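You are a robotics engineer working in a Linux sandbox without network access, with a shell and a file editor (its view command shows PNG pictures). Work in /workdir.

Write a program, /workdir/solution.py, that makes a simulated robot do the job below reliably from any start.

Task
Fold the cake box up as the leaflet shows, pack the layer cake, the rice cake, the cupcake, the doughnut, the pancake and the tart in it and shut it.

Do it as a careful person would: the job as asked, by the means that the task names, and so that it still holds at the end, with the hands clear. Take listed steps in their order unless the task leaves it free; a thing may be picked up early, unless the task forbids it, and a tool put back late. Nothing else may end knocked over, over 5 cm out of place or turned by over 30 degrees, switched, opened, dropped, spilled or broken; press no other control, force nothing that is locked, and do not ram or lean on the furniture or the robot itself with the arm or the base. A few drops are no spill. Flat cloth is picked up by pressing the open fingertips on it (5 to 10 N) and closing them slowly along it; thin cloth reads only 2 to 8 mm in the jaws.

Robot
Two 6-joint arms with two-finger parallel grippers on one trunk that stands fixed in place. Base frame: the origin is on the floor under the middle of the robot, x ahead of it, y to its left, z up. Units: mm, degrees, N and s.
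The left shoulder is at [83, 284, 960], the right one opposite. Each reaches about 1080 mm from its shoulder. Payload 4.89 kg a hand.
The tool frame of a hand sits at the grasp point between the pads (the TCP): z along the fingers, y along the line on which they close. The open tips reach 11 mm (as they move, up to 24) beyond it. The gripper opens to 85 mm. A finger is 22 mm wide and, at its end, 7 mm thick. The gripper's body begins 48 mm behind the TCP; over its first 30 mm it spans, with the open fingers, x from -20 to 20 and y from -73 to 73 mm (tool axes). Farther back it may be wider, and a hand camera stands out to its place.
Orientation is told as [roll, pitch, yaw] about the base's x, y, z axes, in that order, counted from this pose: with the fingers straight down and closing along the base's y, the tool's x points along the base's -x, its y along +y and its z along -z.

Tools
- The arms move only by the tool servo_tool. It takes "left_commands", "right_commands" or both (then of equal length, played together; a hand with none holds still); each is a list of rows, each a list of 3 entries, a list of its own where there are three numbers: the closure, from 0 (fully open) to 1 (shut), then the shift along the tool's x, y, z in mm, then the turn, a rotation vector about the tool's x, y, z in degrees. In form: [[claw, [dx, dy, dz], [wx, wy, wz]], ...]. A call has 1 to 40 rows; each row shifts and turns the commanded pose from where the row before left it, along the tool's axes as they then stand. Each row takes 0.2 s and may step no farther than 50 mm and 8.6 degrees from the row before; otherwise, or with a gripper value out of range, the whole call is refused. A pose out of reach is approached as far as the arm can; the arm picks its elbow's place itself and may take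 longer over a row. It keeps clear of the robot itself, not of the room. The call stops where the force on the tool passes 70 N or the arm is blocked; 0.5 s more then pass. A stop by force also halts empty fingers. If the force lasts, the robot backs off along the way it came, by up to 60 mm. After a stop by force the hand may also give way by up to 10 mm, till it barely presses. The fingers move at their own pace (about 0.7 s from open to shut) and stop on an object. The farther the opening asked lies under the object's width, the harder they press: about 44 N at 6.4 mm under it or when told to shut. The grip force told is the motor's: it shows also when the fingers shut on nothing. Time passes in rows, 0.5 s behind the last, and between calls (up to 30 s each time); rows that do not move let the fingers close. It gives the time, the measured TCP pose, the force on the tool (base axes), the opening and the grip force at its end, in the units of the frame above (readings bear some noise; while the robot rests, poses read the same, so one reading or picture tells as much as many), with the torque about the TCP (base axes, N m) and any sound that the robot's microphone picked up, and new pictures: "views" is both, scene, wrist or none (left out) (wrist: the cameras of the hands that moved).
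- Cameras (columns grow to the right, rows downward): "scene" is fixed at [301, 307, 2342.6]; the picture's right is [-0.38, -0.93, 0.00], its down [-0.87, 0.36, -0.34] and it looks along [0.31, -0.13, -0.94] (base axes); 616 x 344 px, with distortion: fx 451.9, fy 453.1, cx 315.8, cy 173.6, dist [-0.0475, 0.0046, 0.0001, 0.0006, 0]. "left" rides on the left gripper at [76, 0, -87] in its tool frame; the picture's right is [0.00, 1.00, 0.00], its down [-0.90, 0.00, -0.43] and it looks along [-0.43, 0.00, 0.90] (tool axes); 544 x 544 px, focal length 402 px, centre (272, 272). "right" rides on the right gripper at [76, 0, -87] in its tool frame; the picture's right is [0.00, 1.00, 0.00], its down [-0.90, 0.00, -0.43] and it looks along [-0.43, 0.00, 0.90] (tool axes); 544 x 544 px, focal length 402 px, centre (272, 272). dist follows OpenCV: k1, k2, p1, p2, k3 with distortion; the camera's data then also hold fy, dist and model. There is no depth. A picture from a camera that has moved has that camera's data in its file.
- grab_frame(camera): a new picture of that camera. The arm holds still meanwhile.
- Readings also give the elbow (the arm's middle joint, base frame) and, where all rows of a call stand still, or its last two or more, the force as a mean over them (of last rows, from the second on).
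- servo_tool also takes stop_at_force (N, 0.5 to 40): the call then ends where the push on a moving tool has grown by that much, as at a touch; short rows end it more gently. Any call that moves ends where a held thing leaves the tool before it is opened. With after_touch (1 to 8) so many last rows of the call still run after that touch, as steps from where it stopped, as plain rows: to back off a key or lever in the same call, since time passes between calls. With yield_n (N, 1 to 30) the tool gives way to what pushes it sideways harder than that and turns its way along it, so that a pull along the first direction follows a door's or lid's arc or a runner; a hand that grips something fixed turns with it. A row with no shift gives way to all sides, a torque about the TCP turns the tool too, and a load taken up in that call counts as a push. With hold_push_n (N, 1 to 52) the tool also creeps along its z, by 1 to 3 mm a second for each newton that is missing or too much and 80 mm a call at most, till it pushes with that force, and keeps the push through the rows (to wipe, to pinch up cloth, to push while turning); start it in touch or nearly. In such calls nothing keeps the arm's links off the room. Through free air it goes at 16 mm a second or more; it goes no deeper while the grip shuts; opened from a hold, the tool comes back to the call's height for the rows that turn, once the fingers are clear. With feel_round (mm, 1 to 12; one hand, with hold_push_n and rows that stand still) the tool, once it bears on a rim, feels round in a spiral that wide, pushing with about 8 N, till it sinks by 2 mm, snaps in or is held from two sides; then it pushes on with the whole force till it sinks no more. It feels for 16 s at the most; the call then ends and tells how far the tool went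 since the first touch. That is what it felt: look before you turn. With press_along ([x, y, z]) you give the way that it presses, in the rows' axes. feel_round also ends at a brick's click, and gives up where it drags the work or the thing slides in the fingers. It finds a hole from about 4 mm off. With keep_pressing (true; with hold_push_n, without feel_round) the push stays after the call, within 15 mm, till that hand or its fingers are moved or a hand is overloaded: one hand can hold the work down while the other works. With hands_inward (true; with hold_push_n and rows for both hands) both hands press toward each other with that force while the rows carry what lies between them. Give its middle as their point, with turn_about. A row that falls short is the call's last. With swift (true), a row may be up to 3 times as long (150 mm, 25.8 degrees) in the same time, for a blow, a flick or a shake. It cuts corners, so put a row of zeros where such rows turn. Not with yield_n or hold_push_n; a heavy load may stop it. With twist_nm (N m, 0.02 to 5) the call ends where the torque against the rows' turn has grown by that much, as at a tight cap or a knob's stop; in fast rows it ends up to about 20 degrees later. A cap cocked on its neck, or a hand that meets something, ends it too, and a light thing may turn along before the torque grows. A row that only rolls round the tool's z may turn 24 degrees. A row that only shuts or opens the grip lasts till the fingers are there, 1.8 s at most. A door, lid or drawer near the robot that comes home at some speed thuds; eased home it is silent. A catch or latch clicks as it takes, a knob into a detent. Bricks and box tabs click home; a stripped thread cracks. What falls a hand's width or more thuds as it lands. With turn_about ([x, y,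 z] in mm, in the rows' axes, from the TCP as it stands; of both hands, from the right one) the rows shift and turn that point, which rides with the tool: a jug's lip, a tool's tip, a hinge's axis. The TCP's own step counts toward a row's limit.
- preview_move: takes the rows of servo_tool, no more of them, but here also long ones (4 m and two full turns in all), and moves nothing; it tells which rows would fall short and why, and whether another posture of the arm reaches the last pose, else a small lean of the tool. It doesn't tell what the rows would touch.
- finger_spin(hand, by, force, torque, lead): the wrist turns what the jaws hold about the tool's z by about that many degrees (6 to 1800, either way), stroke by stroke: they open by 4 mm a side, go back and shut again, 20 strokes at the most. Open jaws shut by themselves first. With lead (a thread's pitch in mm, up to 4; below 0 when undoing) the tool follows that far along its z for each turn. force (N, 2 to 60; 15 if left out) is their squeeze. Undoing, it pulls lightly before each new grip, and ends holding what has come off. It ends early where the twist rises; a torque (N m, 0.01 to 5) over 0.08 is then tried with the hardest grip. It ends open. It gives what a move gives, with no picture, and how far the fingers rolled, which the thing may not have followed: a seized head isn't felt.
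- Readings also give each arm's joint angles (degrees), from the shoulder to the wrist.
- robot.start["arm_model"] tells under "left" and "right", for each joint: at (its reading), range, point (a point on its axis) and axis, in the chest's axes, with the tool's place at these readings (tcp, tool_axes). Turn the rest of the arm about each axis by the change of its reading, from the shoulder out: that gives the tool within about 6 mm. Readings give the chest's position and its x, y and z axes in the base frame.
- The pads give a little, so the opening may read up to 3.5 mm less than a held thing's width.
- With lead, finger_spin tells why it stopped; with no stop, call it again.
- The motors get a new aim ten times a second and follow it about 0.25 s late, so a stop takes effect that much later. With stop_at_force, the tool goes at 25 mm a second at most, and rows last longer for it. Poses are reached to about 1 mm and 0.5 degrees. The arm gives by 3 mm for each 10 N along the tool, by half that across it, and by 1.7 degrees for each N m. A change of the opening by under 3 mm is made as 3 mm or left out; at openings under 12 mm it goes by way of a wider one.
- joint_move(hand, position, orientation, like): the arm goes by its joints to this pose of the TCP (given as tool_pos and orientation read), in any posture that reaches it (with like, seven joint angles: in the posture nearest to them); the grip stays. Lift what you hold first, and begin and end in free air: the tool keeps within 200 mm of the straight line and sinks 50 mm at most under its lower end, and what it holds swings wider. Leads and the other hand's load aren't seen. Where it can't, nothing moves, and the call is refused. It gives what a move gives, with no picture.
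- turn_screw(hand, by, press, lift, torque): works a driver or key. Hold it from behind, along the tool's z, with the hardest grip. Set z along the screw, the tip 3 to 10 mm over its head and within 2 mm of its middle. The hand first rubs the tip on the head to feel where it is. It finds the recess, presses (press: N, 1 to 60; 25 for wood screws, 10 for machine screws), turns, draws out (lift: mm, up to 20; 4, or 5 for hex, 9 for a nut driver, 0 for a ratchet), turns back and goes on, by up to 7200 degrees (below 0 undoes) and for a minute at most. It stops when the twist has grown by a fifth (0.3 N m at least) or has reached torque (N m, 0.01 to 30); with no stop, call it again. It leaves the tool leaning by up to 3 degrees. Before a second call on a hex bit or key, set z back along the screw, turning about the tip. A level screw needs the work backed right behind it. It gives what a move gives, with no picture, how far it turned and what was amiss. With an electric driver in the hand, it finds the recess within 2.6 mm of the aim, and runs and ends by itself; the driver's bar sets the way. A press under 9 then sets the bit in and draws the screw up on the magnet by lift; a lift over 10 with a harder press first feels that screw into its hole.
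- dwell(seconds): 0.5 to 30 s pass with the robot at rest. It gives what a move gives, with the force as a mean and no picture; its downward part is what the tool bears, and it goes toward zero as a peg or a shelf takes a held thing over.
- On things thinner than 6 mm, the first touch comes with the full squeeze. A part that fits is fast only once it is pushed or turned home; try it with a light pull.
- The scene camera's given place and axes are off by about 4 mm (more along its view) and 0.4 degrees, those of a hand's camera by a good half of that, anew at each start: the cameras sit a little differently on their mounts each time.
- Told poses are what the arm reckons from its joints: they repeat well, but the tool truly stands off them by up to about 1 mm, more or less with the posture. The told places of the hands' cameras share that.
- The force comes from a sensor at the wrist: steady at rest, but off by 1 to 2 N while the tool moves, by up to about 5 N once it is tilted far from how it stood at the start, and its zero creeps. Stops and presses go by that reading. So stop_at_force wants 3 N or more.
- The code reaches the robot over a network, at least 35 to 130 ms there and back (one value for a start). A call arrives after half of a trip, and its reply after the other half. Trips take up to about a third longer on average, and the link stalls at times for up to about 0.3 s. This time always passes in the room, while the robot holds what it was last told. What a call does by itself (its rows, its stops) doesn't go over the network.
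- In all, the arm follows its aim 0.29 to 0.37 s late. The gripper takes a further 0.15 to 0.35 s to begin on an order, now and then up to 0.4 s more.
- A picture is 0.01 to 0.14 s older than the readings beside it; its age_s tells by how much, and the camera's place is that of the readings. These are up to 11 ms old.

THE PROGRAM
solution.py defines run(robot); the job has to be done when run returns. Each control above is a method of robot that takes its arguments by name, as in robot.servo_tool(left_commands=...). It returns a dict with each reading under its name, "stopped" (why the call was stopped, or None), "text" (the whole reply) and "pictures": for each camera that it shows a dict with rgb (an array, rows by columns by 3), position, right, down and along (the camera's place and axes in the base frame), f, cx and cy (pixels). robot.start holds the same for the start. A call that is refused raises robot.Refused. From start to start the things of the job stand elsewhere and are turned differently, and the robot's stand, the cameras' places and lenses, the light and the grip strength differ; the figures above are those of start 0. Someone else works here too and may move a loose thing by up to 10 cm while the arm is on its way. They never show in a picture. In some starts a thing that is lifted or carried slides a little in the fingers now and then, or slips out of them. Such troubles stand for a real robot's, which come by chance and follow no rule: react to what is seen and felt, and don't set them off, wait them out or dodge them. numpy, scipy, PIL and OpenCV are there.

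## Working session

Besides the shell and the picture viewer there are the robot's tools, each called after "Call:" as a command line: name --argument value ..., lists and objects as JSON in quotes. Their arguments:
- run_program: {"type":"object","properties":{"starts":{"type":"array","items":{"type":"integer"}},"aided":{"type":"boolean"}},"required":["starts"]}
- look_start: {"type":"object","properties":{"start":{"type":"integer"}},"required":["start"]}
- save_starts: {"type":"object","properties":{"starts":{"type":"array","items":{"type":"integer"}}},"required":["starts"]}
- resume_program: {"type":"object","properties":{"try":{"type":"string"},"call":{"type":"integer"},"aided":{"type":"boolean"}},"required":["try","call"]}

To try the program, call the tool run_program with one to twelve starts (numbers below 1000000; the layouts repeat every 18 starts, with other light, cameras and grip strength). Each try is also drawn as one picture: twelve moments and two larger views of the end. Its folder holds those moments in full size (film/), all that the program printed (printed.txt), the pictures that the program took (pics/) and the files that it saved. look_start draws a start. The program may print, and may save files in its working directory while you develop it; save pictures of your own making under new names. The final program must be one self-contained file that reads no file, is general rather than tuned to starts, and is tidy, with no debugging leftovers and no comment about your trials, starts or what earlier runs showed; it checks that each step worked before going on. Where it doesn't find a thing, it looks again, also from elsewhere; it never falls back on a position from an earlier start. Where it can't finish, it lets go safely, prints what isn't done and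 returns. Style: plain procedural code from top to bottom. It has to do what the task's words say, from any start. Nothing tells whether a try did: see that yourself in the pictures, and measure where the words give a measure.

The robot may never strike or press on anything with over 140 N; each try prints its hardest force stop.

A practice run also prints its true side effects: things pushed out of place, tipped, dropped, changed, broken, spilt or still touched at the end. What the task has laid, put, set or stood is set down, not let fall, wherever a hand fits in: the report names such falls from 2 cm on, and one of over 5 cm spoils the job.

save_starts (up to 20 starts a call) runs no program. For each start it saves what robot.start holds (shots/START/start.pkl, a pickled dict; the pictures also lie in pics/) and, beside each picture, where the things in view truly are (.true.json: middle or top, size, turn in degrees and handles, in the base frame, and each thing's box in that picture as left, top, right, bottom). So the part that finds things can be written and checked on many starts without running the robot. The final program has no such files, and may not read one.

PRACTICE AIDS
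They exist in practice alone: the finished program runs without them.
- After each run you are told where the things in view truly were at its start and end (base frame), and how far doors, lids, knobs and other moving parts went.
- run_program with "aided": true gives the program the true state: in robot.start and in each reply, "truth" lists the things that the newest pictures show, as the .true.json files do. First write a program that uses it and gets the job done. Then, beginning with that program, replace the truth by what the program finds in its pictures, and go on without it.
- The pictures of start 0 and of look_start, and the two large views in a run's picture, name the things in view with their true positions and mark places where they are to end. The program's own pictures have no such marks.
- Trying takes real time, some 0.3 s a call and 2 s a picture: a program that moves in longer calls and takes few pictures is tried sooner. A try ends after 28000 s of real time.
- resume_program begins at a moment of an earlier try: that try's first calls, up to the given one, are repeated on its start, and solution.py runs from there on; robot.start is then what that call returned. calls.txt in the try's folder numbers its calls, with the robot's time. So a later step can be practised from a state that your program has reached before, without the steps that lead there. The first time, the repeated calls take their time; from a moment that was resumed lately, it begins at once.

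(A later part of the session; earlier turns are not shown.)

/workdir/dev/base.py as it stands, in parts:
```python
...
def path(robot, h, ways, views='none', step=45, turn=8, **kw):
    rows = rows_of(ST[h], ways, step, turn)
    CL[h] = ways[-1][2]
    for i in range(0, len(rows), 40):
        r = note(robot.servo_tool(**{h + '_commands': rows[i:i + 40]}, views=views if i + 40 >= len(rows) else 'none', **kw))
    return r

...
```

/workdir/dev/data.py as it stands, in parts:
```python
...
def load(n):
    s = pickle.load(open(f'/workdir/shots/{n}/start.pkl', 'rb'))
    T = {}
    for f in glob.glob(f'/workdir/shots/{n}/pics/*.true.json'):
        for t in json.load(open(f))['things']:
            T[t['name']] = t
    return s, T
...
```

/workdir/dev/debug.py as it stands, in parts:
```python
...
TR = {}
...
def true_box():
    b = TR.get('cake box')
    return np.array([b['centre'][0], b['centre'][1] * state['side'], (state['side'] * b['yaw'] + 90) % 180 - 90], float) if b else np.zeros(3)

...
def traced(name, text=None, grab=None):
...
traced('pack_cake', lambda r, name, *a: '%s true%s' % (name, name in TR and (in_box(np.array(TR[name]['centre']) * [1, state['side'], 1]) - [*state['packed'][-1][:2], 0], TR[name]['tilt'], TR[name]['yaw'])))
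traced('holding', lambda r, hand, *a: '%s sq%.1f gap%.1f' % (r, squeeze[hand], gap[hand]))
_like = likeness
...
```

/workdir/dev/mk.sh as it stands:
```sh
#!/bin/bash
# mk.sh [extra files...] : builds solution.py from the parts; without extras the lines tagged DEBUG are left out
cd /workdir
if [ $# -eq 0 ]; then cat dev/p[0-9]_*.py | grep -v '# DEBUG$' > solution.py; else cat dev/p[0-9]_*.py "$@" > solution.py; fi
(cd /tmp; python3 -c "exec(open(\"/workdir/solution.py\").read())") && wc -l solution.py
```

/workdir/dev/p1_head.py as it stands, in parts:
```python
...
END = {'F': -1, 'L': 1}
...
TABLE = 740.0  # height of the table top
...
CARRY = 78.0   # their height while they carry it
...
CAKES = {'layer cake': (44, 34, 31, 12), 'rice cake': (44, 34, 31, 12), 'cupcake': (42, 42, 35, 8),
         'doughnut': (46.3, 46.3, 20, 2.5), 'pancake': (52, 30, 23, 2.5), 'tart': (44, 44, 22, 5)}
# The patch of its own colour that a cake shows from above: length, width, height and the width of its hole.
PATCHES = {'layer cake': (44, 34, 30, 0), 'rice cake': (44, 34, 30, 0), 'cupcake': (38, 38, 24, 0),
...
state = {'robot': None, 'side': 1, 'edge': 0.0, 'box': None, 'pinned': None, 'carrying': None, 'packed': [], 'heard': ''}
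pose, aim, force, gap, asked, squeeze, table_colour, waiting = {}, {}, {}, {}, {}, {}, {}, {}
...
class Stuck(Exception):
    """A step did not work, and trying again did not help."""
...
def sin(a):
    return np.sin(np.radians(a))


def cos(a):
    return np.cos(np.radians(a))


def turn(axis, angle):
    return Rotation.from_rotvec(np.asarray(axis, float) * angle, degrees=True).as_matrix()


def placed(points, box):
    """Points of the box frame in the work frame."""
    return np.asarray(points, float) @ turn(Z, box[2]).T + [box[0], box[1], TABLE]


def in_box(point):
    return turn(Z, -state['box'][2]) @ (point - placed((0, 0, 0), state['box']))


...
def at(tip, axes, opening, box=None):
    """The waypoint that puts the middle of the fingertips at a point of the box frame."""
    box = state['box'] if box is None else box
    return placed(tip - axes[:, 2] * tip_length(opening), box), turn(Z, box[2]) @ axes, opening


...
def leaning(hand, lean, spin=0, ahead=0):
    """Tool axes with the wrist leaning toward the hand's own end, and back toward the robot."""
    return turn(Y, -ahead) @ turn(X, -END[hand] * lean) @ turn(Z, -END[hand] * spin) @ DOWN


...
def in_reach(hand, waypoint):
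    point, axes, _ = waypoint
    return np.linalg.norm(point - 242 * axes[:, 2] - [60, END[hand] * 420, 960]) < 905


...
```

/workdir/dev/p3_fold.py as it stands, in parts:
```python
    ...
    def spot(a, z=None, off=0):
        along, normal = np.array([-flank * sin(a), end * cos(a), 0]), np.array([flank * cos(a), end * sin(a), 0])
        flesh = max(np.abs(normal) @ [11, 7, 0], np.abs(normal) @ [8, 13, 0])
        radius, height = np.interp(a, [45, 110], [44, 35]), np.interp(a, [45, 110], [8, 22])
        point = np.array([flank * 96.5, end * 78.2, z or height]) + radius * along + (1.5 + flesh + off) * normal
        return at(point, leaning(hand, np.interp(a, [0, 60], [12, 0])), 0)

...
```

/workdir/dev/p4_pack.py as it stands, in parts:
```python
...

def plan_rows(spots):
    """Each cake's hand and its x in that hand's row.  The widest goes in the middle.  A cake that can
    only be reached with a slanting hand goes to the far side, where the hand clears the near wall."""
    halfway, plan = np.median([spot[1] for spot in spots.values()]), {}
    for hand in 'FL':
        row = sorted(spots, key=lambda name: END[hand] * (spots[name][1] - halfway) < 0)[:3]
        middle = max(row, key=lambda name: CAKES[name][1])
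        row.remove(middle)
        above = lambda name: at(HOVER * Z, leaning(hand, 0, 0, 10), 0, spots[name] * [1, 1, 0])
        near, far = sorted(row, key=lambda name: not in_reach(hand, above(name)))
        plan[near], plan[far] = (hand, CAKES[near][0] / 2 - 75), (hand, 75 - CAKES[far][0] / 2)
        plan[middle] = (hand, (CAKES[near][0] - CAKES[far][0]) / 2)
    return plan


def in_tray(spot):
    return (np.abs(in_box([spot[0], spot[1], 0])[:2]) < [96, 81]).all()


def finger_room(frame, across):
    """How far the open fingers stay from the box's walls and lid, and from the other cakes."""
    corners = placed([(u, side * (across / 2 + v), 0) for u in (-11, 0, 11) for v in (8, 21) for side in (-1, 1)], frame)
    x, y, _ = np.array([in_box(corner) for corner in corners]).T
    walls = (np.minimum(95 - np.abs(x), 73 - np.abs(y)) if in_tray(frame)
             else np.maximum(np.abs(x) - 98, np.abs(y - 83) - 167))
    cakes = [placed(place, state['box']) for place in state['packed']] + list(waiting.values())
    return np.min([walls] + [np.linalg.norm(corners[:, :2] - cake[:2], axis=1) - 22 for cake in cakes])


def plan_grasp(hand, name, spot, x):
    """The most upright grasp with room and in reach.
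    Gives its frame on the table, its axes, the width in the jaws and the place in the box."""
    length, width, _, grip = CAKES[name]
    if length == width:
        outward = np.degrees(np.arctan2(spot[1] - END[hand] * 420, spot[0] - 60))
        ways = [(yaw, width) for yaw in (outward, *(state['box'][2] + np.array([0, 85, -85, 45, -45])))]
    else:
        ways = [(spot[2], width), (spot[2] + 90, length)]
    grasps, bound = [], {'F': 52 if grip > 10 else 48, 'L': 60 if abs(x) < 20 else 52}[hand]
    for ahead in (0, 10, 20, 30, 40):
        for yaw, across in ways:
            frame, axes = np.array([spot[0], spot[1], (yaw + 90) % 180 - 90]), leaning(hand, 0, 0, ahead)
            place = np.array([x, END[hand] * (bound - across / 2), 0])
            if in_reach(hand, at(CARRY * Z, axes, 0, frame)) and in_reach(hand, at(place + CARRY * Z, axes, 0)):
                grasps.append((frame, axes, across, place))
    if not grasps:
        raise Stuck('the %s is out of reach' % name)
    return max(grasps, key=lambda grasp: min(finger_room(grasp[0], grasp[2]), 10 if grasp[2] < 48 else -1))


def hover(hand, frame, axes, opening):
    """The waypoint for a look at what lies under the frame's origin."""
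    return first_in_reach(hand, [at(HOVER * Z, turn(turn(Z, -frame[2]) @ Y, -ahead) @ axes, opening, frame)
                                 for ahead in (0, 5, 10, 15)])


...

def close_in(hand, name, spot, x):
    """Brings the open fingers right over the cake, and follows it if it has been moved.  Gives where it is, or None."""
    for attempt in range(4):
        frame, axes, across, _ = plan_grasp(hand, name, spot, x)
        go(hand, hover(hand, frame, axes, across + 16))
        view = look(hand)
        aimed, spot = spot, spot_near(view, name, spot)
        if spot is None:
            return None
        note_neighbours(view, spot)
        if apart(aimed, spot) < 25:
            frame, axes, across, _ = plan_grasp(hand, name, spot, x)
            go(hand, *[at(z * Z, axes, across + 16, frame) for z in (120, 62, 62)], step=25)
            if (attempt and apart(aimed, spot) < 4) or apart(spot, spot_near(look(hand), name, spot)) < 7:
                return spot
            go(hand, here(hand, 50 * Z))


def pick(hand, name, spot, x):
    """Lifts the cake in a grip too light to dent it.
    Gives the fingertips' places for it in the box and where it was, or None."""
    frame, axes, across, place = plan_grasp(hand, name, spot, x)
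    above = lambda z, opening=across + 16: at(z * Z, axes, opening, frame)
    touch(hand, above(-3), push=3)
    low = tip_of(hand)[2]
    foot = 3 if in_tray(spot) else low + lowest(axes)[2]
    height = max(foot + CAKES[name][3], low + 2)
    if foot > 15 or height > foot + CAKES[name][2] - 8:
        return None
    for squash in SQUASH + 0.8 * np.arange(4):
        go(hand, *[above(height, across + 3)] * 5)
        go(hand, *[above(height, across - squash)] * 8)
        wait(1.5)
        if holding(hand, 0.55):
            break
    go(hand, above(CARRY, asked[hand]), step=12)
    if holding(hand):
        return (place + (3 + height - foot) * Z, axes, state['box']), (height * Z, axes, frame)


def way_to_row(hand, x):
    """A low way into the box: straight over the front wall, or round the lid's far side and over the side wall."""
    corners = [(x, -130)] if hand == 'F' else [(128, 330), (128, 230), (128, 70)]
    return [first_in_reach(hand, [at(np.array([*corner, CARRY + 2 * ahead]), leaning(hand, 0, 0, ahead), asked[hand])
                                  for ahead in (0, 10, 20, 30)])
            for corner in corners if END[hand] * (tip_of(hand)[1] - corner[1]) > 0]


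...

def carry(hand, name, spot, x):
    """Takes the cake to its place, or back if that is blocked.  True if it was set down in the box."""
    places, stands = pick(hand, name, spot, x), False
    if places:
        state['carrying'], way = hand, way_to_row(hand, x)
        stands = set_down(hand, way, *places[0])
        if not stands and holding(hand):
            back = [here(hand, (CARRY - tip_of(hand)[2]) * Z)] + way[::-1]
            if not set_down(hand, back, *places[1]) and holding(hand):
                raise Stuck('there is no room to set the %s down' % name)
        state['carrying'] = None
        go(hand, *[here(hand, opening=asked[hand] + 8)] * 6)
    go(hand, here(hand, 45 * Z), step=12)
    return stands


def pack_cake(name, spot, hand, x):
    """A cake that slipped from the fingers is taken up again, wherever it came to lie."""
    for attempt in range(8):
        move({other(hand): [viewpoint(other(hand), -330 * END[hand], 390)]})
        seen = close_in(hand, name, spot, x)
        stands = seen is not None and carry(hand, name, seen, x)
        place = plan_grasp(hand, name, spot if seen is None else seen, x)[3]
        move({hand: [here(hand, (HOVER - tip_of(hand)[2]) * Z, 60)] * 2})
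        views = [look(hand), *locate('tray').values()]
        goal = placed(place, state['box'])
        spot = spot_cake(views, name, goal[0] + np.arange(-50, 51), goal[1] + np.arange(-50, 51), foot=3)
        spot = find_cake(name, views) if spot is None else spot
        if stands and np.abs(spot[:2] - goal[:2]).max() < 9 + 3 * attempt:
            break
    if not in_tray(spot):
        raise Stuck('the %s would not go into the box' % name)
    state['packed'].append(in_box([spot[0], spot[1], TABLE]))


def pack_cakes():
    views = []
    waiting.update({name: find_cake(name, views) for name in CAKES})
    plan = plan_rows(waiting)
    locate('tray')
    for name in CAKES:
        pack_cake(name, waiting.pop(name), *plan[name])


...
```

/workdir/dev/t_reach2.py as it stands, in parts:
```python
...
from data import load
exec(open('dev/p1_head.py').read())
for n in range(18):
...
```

```bash
cd /workdir && cat dev/data.py; python3 - <<'EOF'
import sys,glob,ast,re,json
import numpy as np
sys.path.insert(0,'dev')
from data import load
for n in range(18):
    f=glob.glob(f'shots/{n}/pics/*scene*.true.json')
    L=json.load(open(f[0]))
    L=L if isinstance(L,list) else L.get('things',L)
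    boards=[t for t in L if 'board' in t['name']]
    out=[]
    for t in L:
        if t['name'] in ('layer cake','rice cake','pancake','tart','doughnut','cupcake'):
            if not boards: continue
            b=min(boards,key=lambda b:np.hypot(b['centre'][0]-t['centre'][0],b['centre'][1]-t['centre'][1]))
            a=np.radians(b['yaw']); d=np.array(t['centre'][:2])-b['centre'][:2]
            out.append('%s(%.0f,%.0f;%.0f)'%(t['name'][:3],d@[np.cos(a),np.sin(a)],d@[-np.sin(a),np.cos(a)],(t['yaw']-b['yaw']+90)%180-90))
    print(n,[b['size'] for b in boards][:1],len(boards),*out)
EOF
python3 - <<'EOF'
import glob,re,ast
B={}
for f in sorted(glob.glob('/workdir/runs/0[56]*/states.txt')):
    n=int(re.search(r'start(\d+)',f).group(1))
    for l in open(f):
        if 'push_onto_table' in l:
            d=ast.literal_eval(l[l.index('{'):]); B.setdefault(n%18,[]).append((d['side'],d['edge'],d['box'],f.split('/')[3]))
for k in sorted(B): print(k,B[k][-1],[b[2][1] for b in B[k]])
EOF
```

```text
import pickle, json, glob, numpy as np, cv2
def load(n):
    s = pickle.load(open(f'/workdir/shots/{n}/start.pkl', 'rb'))
    T = {}
    for f in glob.glob(f'/workdir/shots/{n}/pics/*.true.json'):
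        for t in json.load(open(f))['things']:
            T[t['name']] = t
    return s, T
def project(p, pts):
    d = pts - p['position']
    z = d @ p['along']
    return np.stack([p['cx'] + p['f'] * (d @ p['right']) / z, p['cy'] + p['f'] * (d @ p['down']) / z], -1)
def runpic(path):
    p = json.load(open(path[:-4] + '.json'))
    p = {k: np.array(v) if isinstance(v, list) else v for k, v in p.items()}
    p['rgb'] = cv2.imread(path)[..., ::-1].copy()
    return p
0 [[100.0, 270.0, 10.0]] 1 lay(-4,-85;7) ric(-411,795;-20) cup(0,0;-5) dou(-453,721;-32) pan(4,85;10) tar(-495,647;-17)
1 [[100.0, 270.0, 10.0]] 1 lay(-4,-85;7) ric(-657,-418;49) cup(0,0;-5) dou(-604,-483;37) pan(4,85;10) tar(-549,-550;52)
2 [[100.0, 270.0, 10.0]] 2 lay(-3,-85;7) ric(-4,-85;7) cup(0,0;-5) dou(0,0;-5) pan(4,85;10) tar(2,85;10)
3 [] 0
4 [] 0
5 [[100.0, 270.0, 10.0]] 1 lay(-725,-43;-14) ric(-5,-85;7) cup(-759,-121;-26) dou(0,0;-5) pan(-794,-199;-11) tar(5,85;10)
6 [[100.0, 270.0, 10.0]] 1 lay(-4,-85;7) ric(781,-14;-61) cup(0,0;-5) dou(862,15;-73) pan(3,85;10) tar(942,44;-58)
7 [[100.0, 270.0, 10.0]] 1 lay(-4,-85;7) ric(100,-801;-27) cup(0,0;-5) dou(48,-869;-39) pan(3,86;10) tar(-2,-937;-24)
8 [[100.0, 270.0, 10.0]] 1 lay(5,935;7) ric(-4,-85;7) cup(1,850;-5) dou(0,0;-5) pan(-2,765;10) tar(4,85;10)
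9 [] 0
10 [] 0
11 [[100.0, 270.0, 10.0]] 1 lay(-4,-85;7) ric(786,455;-37) cup(0,0;-5) dou(724,397;-49) pan(5,85;10) tar(662,338;-34)
12 [] 0
13 [[100.0, 270.0, 10.0]] 1 lay(-3,-85;7) ric(234,913;89) cup(0,0;-5) dou(317,898;77) pan(4,85;10) tar(401,883;-88)
14 [[100.0, 270.0, 10.0]] 1 lay(-5,-85;7) ric(591,-720;21) cup(0,0;-5) dou(574,-637;9) pan(3,85;10) tar(556,-553;24)
15 [[100.0, 270.0, 10.0]] 1 lay(621,604;66) ric(-4,-86;7) cup(550,651;54) dou(0,0;-5) pan(479,698;69) tar(3,85;10)
16 [] 0
17 [] 0
0 (1, 600.0, [706.3, -50.3, 1.0], '063_start90') [-44.1, -51.1, -63.5, -50.3]
1 (-1, 600.5, [707.5, -62.8, 1.2], '063_start91') [-62.6, -70.1, -67.8, -62.8]
2 (-1, 650.4, [756.0, -83.2, 0.7], '063_start92') [-115.1, -115.9, -96.5, -79.4, -92.0, -83.2]
3 (-1, 599.7, [706.2, -59.7, 0.4], '063_start93') [-45.5, -50.0, -50.3, -60.5, -59.7]
4 (-1, 599.4, [705.0, -56.0, 0.0], '063_start94') [-48.1, -65.3, -67.5, -56.0]
5 (1, 600.0, [704.9, -72.0, 0.4], '063_start95') [-57.7, -74.0, -73.3, -72.0]
6 (-1, 600.1, [706.3, -54.9, 0.7], '063_start96') [-46.9, -56.2, -59.4, -54.9]
7 (-1, 599.7, [705.1, -56.6, 1.2], '062_start79') [-47.8, -49.2, -56.6]
8 (-1, 700.1, [805.9, -53.7, 0.3], '062_start80') [-69.7, -68.8, -54.5, -58.5, -53.7]
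9 (-1, 599.8, [704.9, -51.6, 0.3], '062_start81') [-44.6, -50.0, -43.6, -51.6]
10 (1, 649.9, [754.7, -30.7, -0.2], '062_start82') [-17.0, -21.4, -24.4, -30.7]
11 (1, 599.7, [705.7, -62.6, 1.0], '062_start83') [-75.7, -63.3, -63.7, -62.6]
12 (-1, 599.7, [704.3, -61.8, 0.1], '062_start84') [-46.7, -62.1, -59.2, -61.8]
13 (-1, 600.2, [704.8, -63.8, -0.0], '062_start85') [-44.1, -58.4, -60.1, -63.8]
14 (-1, 600.4, [705.8, -75.6, 1.1], '063_start86') [-73.3, -69.2, -75.6]
15 (-1, 600.6, [706.9, -81.1, 1.6], '063_start87') [-70.2, -80.3, -81.1]
16 (1, 600.0, [704.9, -61.5, 0.6], '063_start88') [-60.9, -64.5, -61.5]
17 (-1, 599.7, [702.8, -67.7, -0.0], '063_start89') [-74.1, -80.4, -67.7]
```

```bash
cd /workdir && cat > dev/t_reach3.py <<'EOF'
import sys,glob,re,ast; sys.path.insert(0,'dev')
from data import load
exec(open('dev/p1_head.py').read())
B={}
for f in sorted(glob.glob('/workdir/runs/0[56]*/states.txt')):
    n=int(re.search(r'start(\d+)',f).group(1))
    for l in open(f):
        if 'push_onto_table' in l:
            d=ast.literal_eval(l[l.index('{'):]); B[n%18]=d
YS={'layer cake':-32,'rice cake':-32,'cupcake':-27,'doughnut':29,'pancake':39,'tart':30}
for n in range(18):
    s,T=load(n); side=B[n]['side']; state['box']=np.array(B[n]['box'])
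    out=[]
    for name in CAKES:
        t=T[name]; c=np.array(t['centre'],float)*[1,side,1]; yaw=side*t['yaw']
        hand='L' if c[1]>0 else 'F'
        l,w=CAKES[name][:2]
        yaw=yaw+90 if l>w else np.degrees(np.arctan2(c[1] - END[hand] * 420, c[0] - 60))
        fr=np.array([c[0],c[1],(yaw+90)%180-90])
        lean=lambda f: next((a for a in (0,10,20,30,40) if in_reach(hand, f(leaning(hand,0,0,a)))),99)
        p=lean(lambda ax: at(CARRY*Z,ax,0,fr))
        xs=(0,) if name in('cupcake','pancake') else (-50,50)
        out.append('%s%s y%3.0f p%-2d %s'%(name[:3],hand,fr[2],p,'/'.join('%d'%lean(lambda ax: at(np.array([x,YS[name],CARRY]),ax,0)) for x in xs)))
    print('%2d'%n,' | '.join(out))
EOF
python3 dev/t_reach3.py
```

```text
 0 layL y 65 p0  0/0 | ricF y 38 p0  0/0 | cupL y 10 p0  0 | douF y 10 p0  0/0 | panL y 68 p0  0 | tarF y 11 p0  0/0
 1 layF y 25 p0  0/0 | ricL y-17 p0  0/0 | cupF y -3 p0  0 | douL y -8 p0  0/0 | panF y 22 p0  0 | tarL y -8 p10 0/0
 2 layF y-56 p0  0/0 | ricL y-70 p0  0/10 | cupF y -5 p0  0 | douL y -5 p0  0/0 | panF y-59 p0  0 | tarL y-10 p0  0/0
 3 layF y 39 p0  0/0 | ricL y 49 p10 0/0 | cupF y  3 p0  0 | douL y  5 p0  0/0 | panF y 36 p0  0 | tarL y  1 p0  0/0
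 4 layF y 43 p0  0/0 | ricL y 83 p0  0/0 | cupF y -6 p0  0 | douL y  1 p0  0/0 | panF y 40 p0  0 | tarL y -5 p0  0/0
 5 layL y-17 p0  0/0 | ricF y  4 p0  0/0 | cupL y -8 p0  0 | douF y -2 p0  0/0 | panL y-14 p0  0 | tarF y -2 p10 0/0
 6 layF y -5 p0  0/0 | ricL y 63 p0  0/0 | cupF y  1 p0  0 | douL y  3 p0  0/0 | panF y -8 p0  0 | tarL y  9 p0  0/0
 7 layF y 79 p0  0/0 | ricL y-67 p0  0/0 | cupF y  1 p0  0 | douL y  3 p0  0/0 | panF y 76 p0  0 | tarL y  8 p0  0/0
 8 layF y 78 p0  0/0 | ricL y 78 p0  0/20 | cupF y -1 p0  0 | douL y -0 p0  0/10 | panF y 75 p0  0 | tarL y -6 p0  0/10
 9 layF y-36 p0  0/0 | ricL y-59 p0  0/0 | cupF y -2 p0  0 | douL y  0 p0  0/0 | panF y-39 p0  0 | tarL y  6 p0  0/0
10 layL y-23 p0  0/0 | ricF y  6 p0  0/0 | cupL y  6 p0  0 | douF y  9 p0  0/0 | panL y-20 p0  0 | tarF y  8 p0  0/0
11 layL y-24 p0  0/0 | ricF y-68 p0  0/0 | cupL y -6 p0  0 | douF y -5 p0  0/0 | panL y-21 p0  0 | tarF y  2 p0  0/0
12 layF y-10 p0  0/0 | ricL y 17 p0  0/0 | cupF y  6 p0  0 | douL y  9 p0  0/0 | panF y-13 p0  0 | tarL y 10 p0  0/0
13 layF y 52 p0  0/0 | ricL y-30 p30 0/0 | cupF y  4 p0  0 | douL y  9 p10 0/0 | panF y 49 p0  0 | tarL y 12 p0  0/0
14 layF y-59 p0  0/0 | ricL y-73 p0  0/0 | cupF y -5 p0  0 | douL y -3 p0  0/0 | panF y-62 p0  0 | tarL y -8 p0  0/0
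15 layF y-16 p0  0/0 | ricL y 43 p0  0/0 | cupF y -2 p0  0 | douL y -2 p0  0/0 | panF y-19 p0  0 | tarL y -7 p0  0/0
16 layL y 82 p0  0/0 | ricF y 78 p0  0/0 | cupL y  5 p0  0 | douF y  2 p0  0/0 | panL y 85 p0  0 | tarF y  7 p0  0/0
17 layF y-48 p0  0/0 | ricL y 77 p0  0/0 | cupF y -7 p0  0 | douL y  2 p0  0/0 | panF y-51 p0  0 | tarL y  8 p0  0/0
```

```bash
cd /workdir
python3 - <<'EOF'
import re
p='dev/p1_head.py'; s=open(p).read()
old="""# The patch of its own colour"""
new="""# The cakes' places in the box: the y of their outer ends, and their x.  The fingers need a lane between
# the two rows.  The long pancake goes between the back ears, where the open lid leaves room behind it.
BERTHS = [(('layer cake', 'rice cake'), -54, (-51, 51)), (('doughnut',), -48, (0,)),
          (('cupcake', 'tart'), 52, (-51, 51)), (('pancake',), 70, (0,))]
# The patch of its own colour"""
assert old in s; s=s.replace(old,new); open(p,'w').write(s)

p='dev/p4_pack.py'; s=open(p).read()
a=s.index('def plan_rows'); b=s.index('def in_tray')
s=s[:a]+'''def plan_berths(spots):
    """Each cake's hand and berth.  The one of a pair that is harder to reach goes to
    the far side, where a slanting hand clears the near wall."""
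    halfway = np.median([spot[1] for spot in spots.values()])
    hands = {name: 'L' if spot[1] > halfway else 'F' for name, spot in spots.items()}
    stretch = lambda name: np.linalg.norm(spots[name][:2] - [60, END[hands[name]] * 420])
    return {name: (hands[name], (x, y)) for names, y, xs in BERTHS for name, x in zip(sorted(names, key=stretch), xs)}


'''+s[b:]
a=s.index('def finger_room'); b=s.index('def hover')
s=s[:a]+'''def spare(spot):
    """How much wider than a cake the fingers open on their way down to it."""
    return 9 if in_tray(spot) else 16


def finger_room(frame, across):
    """How far the open fingers stay from the box's walls, ears and lid, and from the other cakes."""
    inner = (across + spare(frame)) / 2
    corners = placed([(u, side * v, 0) for u in (-11, 0, 11) for v in (inner, inner + 13) for side in (-1, 1)], frame)
    x, y, _ = np.array([in_box(corner) for corner in corners]).T
    walls = (np.min([95 - np.abs(x), 73 + y, np.where(np.abs(x) < 30, 95, 73) - y], 0) if in_tray(frame)
             else np.maximum(np.abs(x) - 98, np.abs(y - 83) - 167))
    cakes = [placed(place, state['box']) for place in state['packed']] + list(waiting.values())
    return np.min([walls] + [np.linalg.norm(corners[:, :2] - cake[:2], axis=1) - 22 for cake in cakes])


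def plan_grasp(hand, name, spot, berth):
    """A grasp with room, in reach and nearly upright; end to end if it can be, which is gentlest on a long cake.
    Gives its frame on the table, its axes, the width in the jaws and the place in the box."""
    length, width = CAKES[name][:2]
    if length == width:
        outward = np.degrees(np.arctan2(spot[1] - END[hand] * 420, spot[0] - 60))
        ways = [(yaw, width) for yaw in (outward, *(state['box'][2] + np.array([0, 85, -85, 45, -45])))]
    else:
        ways = [(spot[2] + 90, length), (spot[2], width)]
    grasps = []
    for ahead in (0, 10, 20, 30, 40):
        for yaw, across in ways:
            frame, axes = np.array([spot[0], spot[1], (yaw + 90) % 180 - 90]), leaning(hand, 0, 0, ahead)
            place = np.array([berth[0], berth[1] - np.sign(berth[1]) * across / 2, 0])
            if in_reach(hand, at(CARRY * Z, axes, 0, frame)) and in_reach(hand, at(place + CARRY * Z, axes, 0)):
                merit = (min(finger_room(frame, across), 5), -max(ahead, 20), across)
                grasps.append((merit, frame, axes, across, place))
    if not grasps:
        raise Stuck('the %s is out of reach' % name)
    return max(grasps, key=lambda grasp: grasp[0])[1:]


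'''+s[b:]
s=s.replace('def close_in(hand, name, spot, x)','def close_in(hand, name, spot, berth)')
s=s.replace('plan_grasp(hand, name, spot, x)','plan_grasp(hand, name, spot, berth)')
s=s.replace('hover(hand, frame, axes, across + 16)','hover(hand, frame, axes, across + spare(spot))')
s=s.replace('at(z * Z, axes, across + 16, frame)','at(z * Z, axes, across + spare(spot), frame)')
s=s.replace('def pick(hand, name, spot, x)','def pick(hand, name, spot, berth)')
s=s.replace('opening=across + 16:','opening=across + spare(spot):')
s=s.replace('def carry(hand, name, spot, x)','def carry(hand, name, spot, berth)')
s=s.replace('pick(hand, name, spot, x), False','pick(hand, name, spot, berth), False')
s=s.replace('= hand, way_to_row(hand, x)','= hand, way_in(hand, berth[0])')
s=s.replace('def way_to_row(hand, x)','def way_in(hand, x)')
s=s.replace('def pack_cake(name, spot, hand, x)','def pack_cake(name, spot, hand, berth)')
s=s.replace('close_in(hand, name, spot, x)','close_in(hand, name, spot, berth)')
s=s.replace('carry(hand, name, seen, x)','carry(hand, name, seen, berth)')
s=s.replace('else seen, x)[3]','else seen, berth)[3]')
s=s.replace('plan_rows(waiting)','plan_berths(waiting)')
open(p,'w').write(s)
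EOF
diff good075/p4_pack.py dev/p4_pack.py | grep '^>' | cut -c1-150; grep -n ', x)' dev/p4_pack.py; dev/mk.sh
```

```text
> def plan_berths(spots):
>     """Each cake's hand and berth.  The one of a pair that is harder to reach goes to
>     the far side, where a slanting hand clears the near wall."""
>     halfway = np.median([spot[1] for spot in spots.values()])
>     hands = {name: 'L' if spot[1] > halfway else 'F' for name, spot in spots.items()}
>     stretch = lambda name: np.linalg.norm(spots[name][:2] - [60, END[hands[name]] * 420])
>     return {name: (hands[name], (x, y)) for names, y, xs in BERTHS for name, x in zip(sorted(names, key=stretch), xs)}
> def spare(spot):
>     """How much wider than a cake the fingers open on their way down to it."""
>     return 9 if in_tray(spot) else 16
> 
> 
>     """How far the open fingers stay from the box's walls, ears and lid, and from the other cakes."""
>     inner = (across + spare(frame)) / 2
>     corners = placed([(u, side * v, 0) for u in (-11, 0, 11) for v in (inner, inner + 13) for side in (-1, 1)], frame)
>     walls = (np.min([95 - np.abs(x), 73 + y, np.where(np.abs(x) < 30, 95, 73) - y], 0) if in_tray(frame)
> def plan_grasp(hand, name, spot, berth):
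>     """A grasp with room, in reach and nearly upright; end to end if it can be, which is gentlest on a long cake.
>     length, width = CAKES[name][:2]
>         ways = [(spot[2] + 90, length), (spot[2], width)]
>     grasps = []
>             place = np.array([berth[0], berth[1] - np.sign(berth[1]) * across / 2, 0])
>                 merit = (min(finger_room(frame, across), 5), -max(ahead, 20), across)
>                 grasps.append((merit, frame, axes, across, place))
>     return max(grasps, key=lambda grasp: grasp[0])[1:]
> def close_in(hand, name, spot, berth):
>         frame, axes, across, _ = plan_grasp(hand, name, spot, berth)
>         go(hand, hover(hand, frame, axes, across + spare(spot)))
>             frame, axes, across, _ = plan_grasp(hand, name, spot, berth)
>             go(hand, *[at(z * Z, axes, across + spare(spot), frame) for z in (120, 62, 62)], step=25)
> def pick(hand, name, spot, berth):
>     frame, axes, across, place = plan_grasp(hand, name, spot, berth)
>     above = lambda z, opening=across + spare(spot): at(z * Z, axes, opening, frame)
> def way_in(hand, x):
> def carry(hand, name, spot, berth):
>     places, stands = pick(hand, name, spot, berth), False
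>         state['carrying'], way = hand, way_in(hand, berth[0])
> def pack_cake(name, spot, hand, berth):
>         seen = close_in(hand, name, spot, berth)
>         stands = seen is not None and carry(hand, name, seen, berth)
>         place = plan_grasp(hand, name, spot if seen is None else seen, berth)[3]
>     plan = plan_berths(waiting)
131:def way_in(hand, x):
1161 solution.py
```

```bash
cd /workdir && cat > dev/t_plan2.py <<'EOF'
import sys,glob,re,ast; sys.path.insert(0,'dev')
from data import load
exec(open('solution.py').read())
B={}
for f in sorted(glob.glob('/workdir/runs/0[56]*/states.txt')):
    n=int(re.search(r'start(\d+)',f).group(1))
    for l in open(f):
        if 'push_onto_table' in l:
            d=ast.literal_eval(l[l.index('{'):]); B[n%18]=d
for n in range(18):
    s,T=load(n); side=B[n]['side']; state['box']=np.array(B[n]['box']); state['packed']=[]
    waiting.clear()
    waiting.update({name: np.array([T[name]['centre'][0], side*T[name]['centre'][1], (side*T[name]['yaw'])%180 if CAKES[name][0]>CAKES[name][1] else 0]) for name in CAKES})
    plan=plan_berths(waiting); out=[]
    for name in CAKES:
        spot=waiting.pop(name); hand,berth=plan[name]
        frame,axes,across,place=plan_grasp(hand,name,spot,berth)
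        out.append('%s%s y%3.0f a%-2.0f w%.0f x%3.0f r%2.0f'%(name[:3],hand,frame[2],np.degrees(np.arcsin(axes[0,2])),across,place[0],finger_room(frame,across)))
        if n==0:
            sp=np.append(placed(place,state['box'])[:2],90 if CAKES[name][0]>CAKES[name][1] else 0)
            g=plan_grasp(hand,name,sp,berth); print('   repick',name,g[0][2].round(),g[2],finger_room(g[0],g[2]).round(1))
        state['packed'].append(place)
    print('%2d'%n,'|'.join(out))
EOF
python3 dev/t_plan2.py
```

```text
   repick layer cake -90.0 34 9.3
   repick rice cake -90.0 34 9.3
   repick cupcake 46.0 42 7.0
   repick doughnut 28.0 46.3 6.9
   repick pancake 0.0 52 3.4
   repick tart -44.0 44 7.3
 0 layL y 65 a0  w44 x 51 r52|ricF y 38 a0  w44 x-51 r53|cupL y 10 a0  w42 x-51 r31|douF y 10 a0  w46 x  0 r48|panL y 68 a0  w52 x  0 r261|tarF y 11 a0  w44 x 51 r82
 1 layF y 25 a0  w44 x 51 r52|ricL y-17 a0  w44 x-51 r52|cupF y -3 a0  w42 x-51 r35|douL y -8 a0  w46 x  0 r59|panF y 22 a0  w52 x  0 r316|tarL y -8 a10 w44 x 51 r151
 2 layF y-56 a0  w44 x 51 r53|ricL y-70 a0  w44 x-51 r53|cupF y -5 a0  w42 x 51 r33|douL y -5 a0  w46 x  0 r23|panF y-59 a0  w52 x  0 r354|tarL y-10 a0  w44 x-51 r66
 3 layF y 39 a0  w44 x-51 r52|ricL y 49 a10 w44 x 51 r53|cupF y  3 a0  w42 x-51 r31|douL y  5 a0  w46 x  0 r24|panF y 36 a0  w52 x  0 r125|tarL y  1 a0  w44 x 51 r195
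 4 layF y 43 a0  w44 x-51 r52|ricL y 83 a0  w44 x 51 r53|cupF y -6 a0  w42 x-51 r23|douL y  1 a0  w46 x  0 r19|panF y 40 a0  w52 x  0 r243|tarL y -5 a0  w44 x 51 r110
 5 layL y-17 a0  w44 x 51 r53|ricF y  4 a0  w44 x-51 r53|cupL y -8 a0  w42 x-51 r48|douF y -2 a0  w46 x  0 r56|panL y-14 a0  w52 x  0 r131|tarF y -2 a10 w44 x 51 r257
 6 layF y -5 a0  w44 x-51 r53|ricL y 63 a0  w44 x 51 r54|cupF y  1 a0  w42 x-51 r56|douL y  3 a0  w46 x  0 r18|panF y -8 a0  w52 x  0 r216|tarL y  9 a0  w44 x 51 r296
 7 layF y 79 a0  w44 x-51 r53|ricL y-67 a0  w44 x 51 r53|cupF y  1 a0  w42 x-51 r22|douL y  3 a0  w46 x  0 r21|panF y 76 a0  w52 x  0 r330|tarL y  8 a0  w44 x 51 r288
 8 layF y 78 a0  w44 x-51 r53|ricL y 78 a20 w44 x 51 r52|cupF y -1 a0  w42 x-51 r21|douL y -0 a10 w46 x  0 r19|panF y 75 a0  w52 x  0 r184|tarL y -6 a10 w44 x 51 r91
 9 layF y-36 a0  w44 x 51 r53|ricL y-59 a0  w44 x-51 r53|cupF y -2 a0  w42 x 51 r44|douL y  0 a0  w46 x  0 r27|panF y-39 a0  w52 x  0 r226|tarL y  6 a0  w44 x-51 r246
10 layL y-23 a0  w44 x 51 r52|ricF y  6 a0  w44 x-51 r52|cupL y  6 a0  w42 x-51 r35|douF y  9 a0  w46 x  0 r50|panL y-20 a0  w52 x  0 r281|tarF y  8 a0  w44 x 51 r133
11 layL y-24 a0  w44 x-51 r53|ricF y-68 a0  w44 x 51 r52|cupL y -6 a0  w42 x 51 r42|douF y -5 a0  w46 x  0 r18|panL y-21 a0  w52 x  0 r64|tarF y  2 a0  w44 x-51 r211
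12 layF y-10 a0  w44 x 51 r52|ricL y 17 a0  w44 x-51 r53|cupF y  6 a0  w42 x-51 r55|douL y  9 a0  w46 x  0 r49|panF y-13 a0  w52 x  0 r147|tarL y 10 a0  w44 x 51 r340
13 layF y 52 a0  w44 x-51 r53|ricL y-30 a30 w44 x 51 r52|cupF y  4 a0  w42 x-51 r24|douL y  9 a10 w46 x  0 r41|panF y 49 a0  w52 x  0 r105|tarL y 12 a0  w44 x 51 r365
14 layF y-59 a0  w44 x-51 r52|ricL y-73 a0  w44 x 51 r53|cupF y -5 a0  w42 x-51 r31|douL y -3 a0  w46 x  0 r22|panF y-62 a0  w52 x  0 r360|tarL y -8 a0  w44 x 51 r90
15 layF y-16 a0  w44 x 51 r53|ricL y 43 a0  w44 x-51 r53|cupF y -2 a0  w42 x 51 r56|douL y -2 a0  w46 x  0 r24|panF y-19 a0  w52 x  0 r229|tarL y -7 a0  w44 x-51 r120
16 layL y 82 a0  w44 x-51 r52|ricF y 78 a0  w44 x 51 r52|cupL y  5 a0  w42 x-51 r21|douF y  2 a0  w46 x  0 r19|panL y 85 a0  w52 x  0 r367|tarF y  7 a0  w44 x 51 r132
17 layF y-48 a0  w44 x 51 r52|ricL y 77 a0  w44 x-51 r52|cupF y -7 a0  w42 x-51 r40|douL y  2 a0  w46 x  0 r19|panF y-51 a0  w52 x  0 r265|tarL y  8 a0  w44 x 51 r311
```

```bash
cd /workdir && sed -i 's/merit = (min(finger_room(frame, across), 5)/merit = (min(finger_room(frame, across), 10)/' dev/p4_pack.py && python3 - <<'EOF'
p='dev/debug.py'; s=open(p).read()
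s=s.replace("""traced('holding',""","""def true_places():
    b = true_box()
    return ' '.join('%s%s' % (n[:3], (turn(Z, -b[2]) @ (np.array(TR[n]['centre']) * [1, state['side'], 1] - [b[0], b[1], TABLE])).round(0)) for n in CAKES)
traced('pack_cakes', lambda r: true_places())
traced('holding',""")
open(p,'w').write(s)
EOF
dev/mk.sh dev/debug.py
```

```text
1289 solution.py
```

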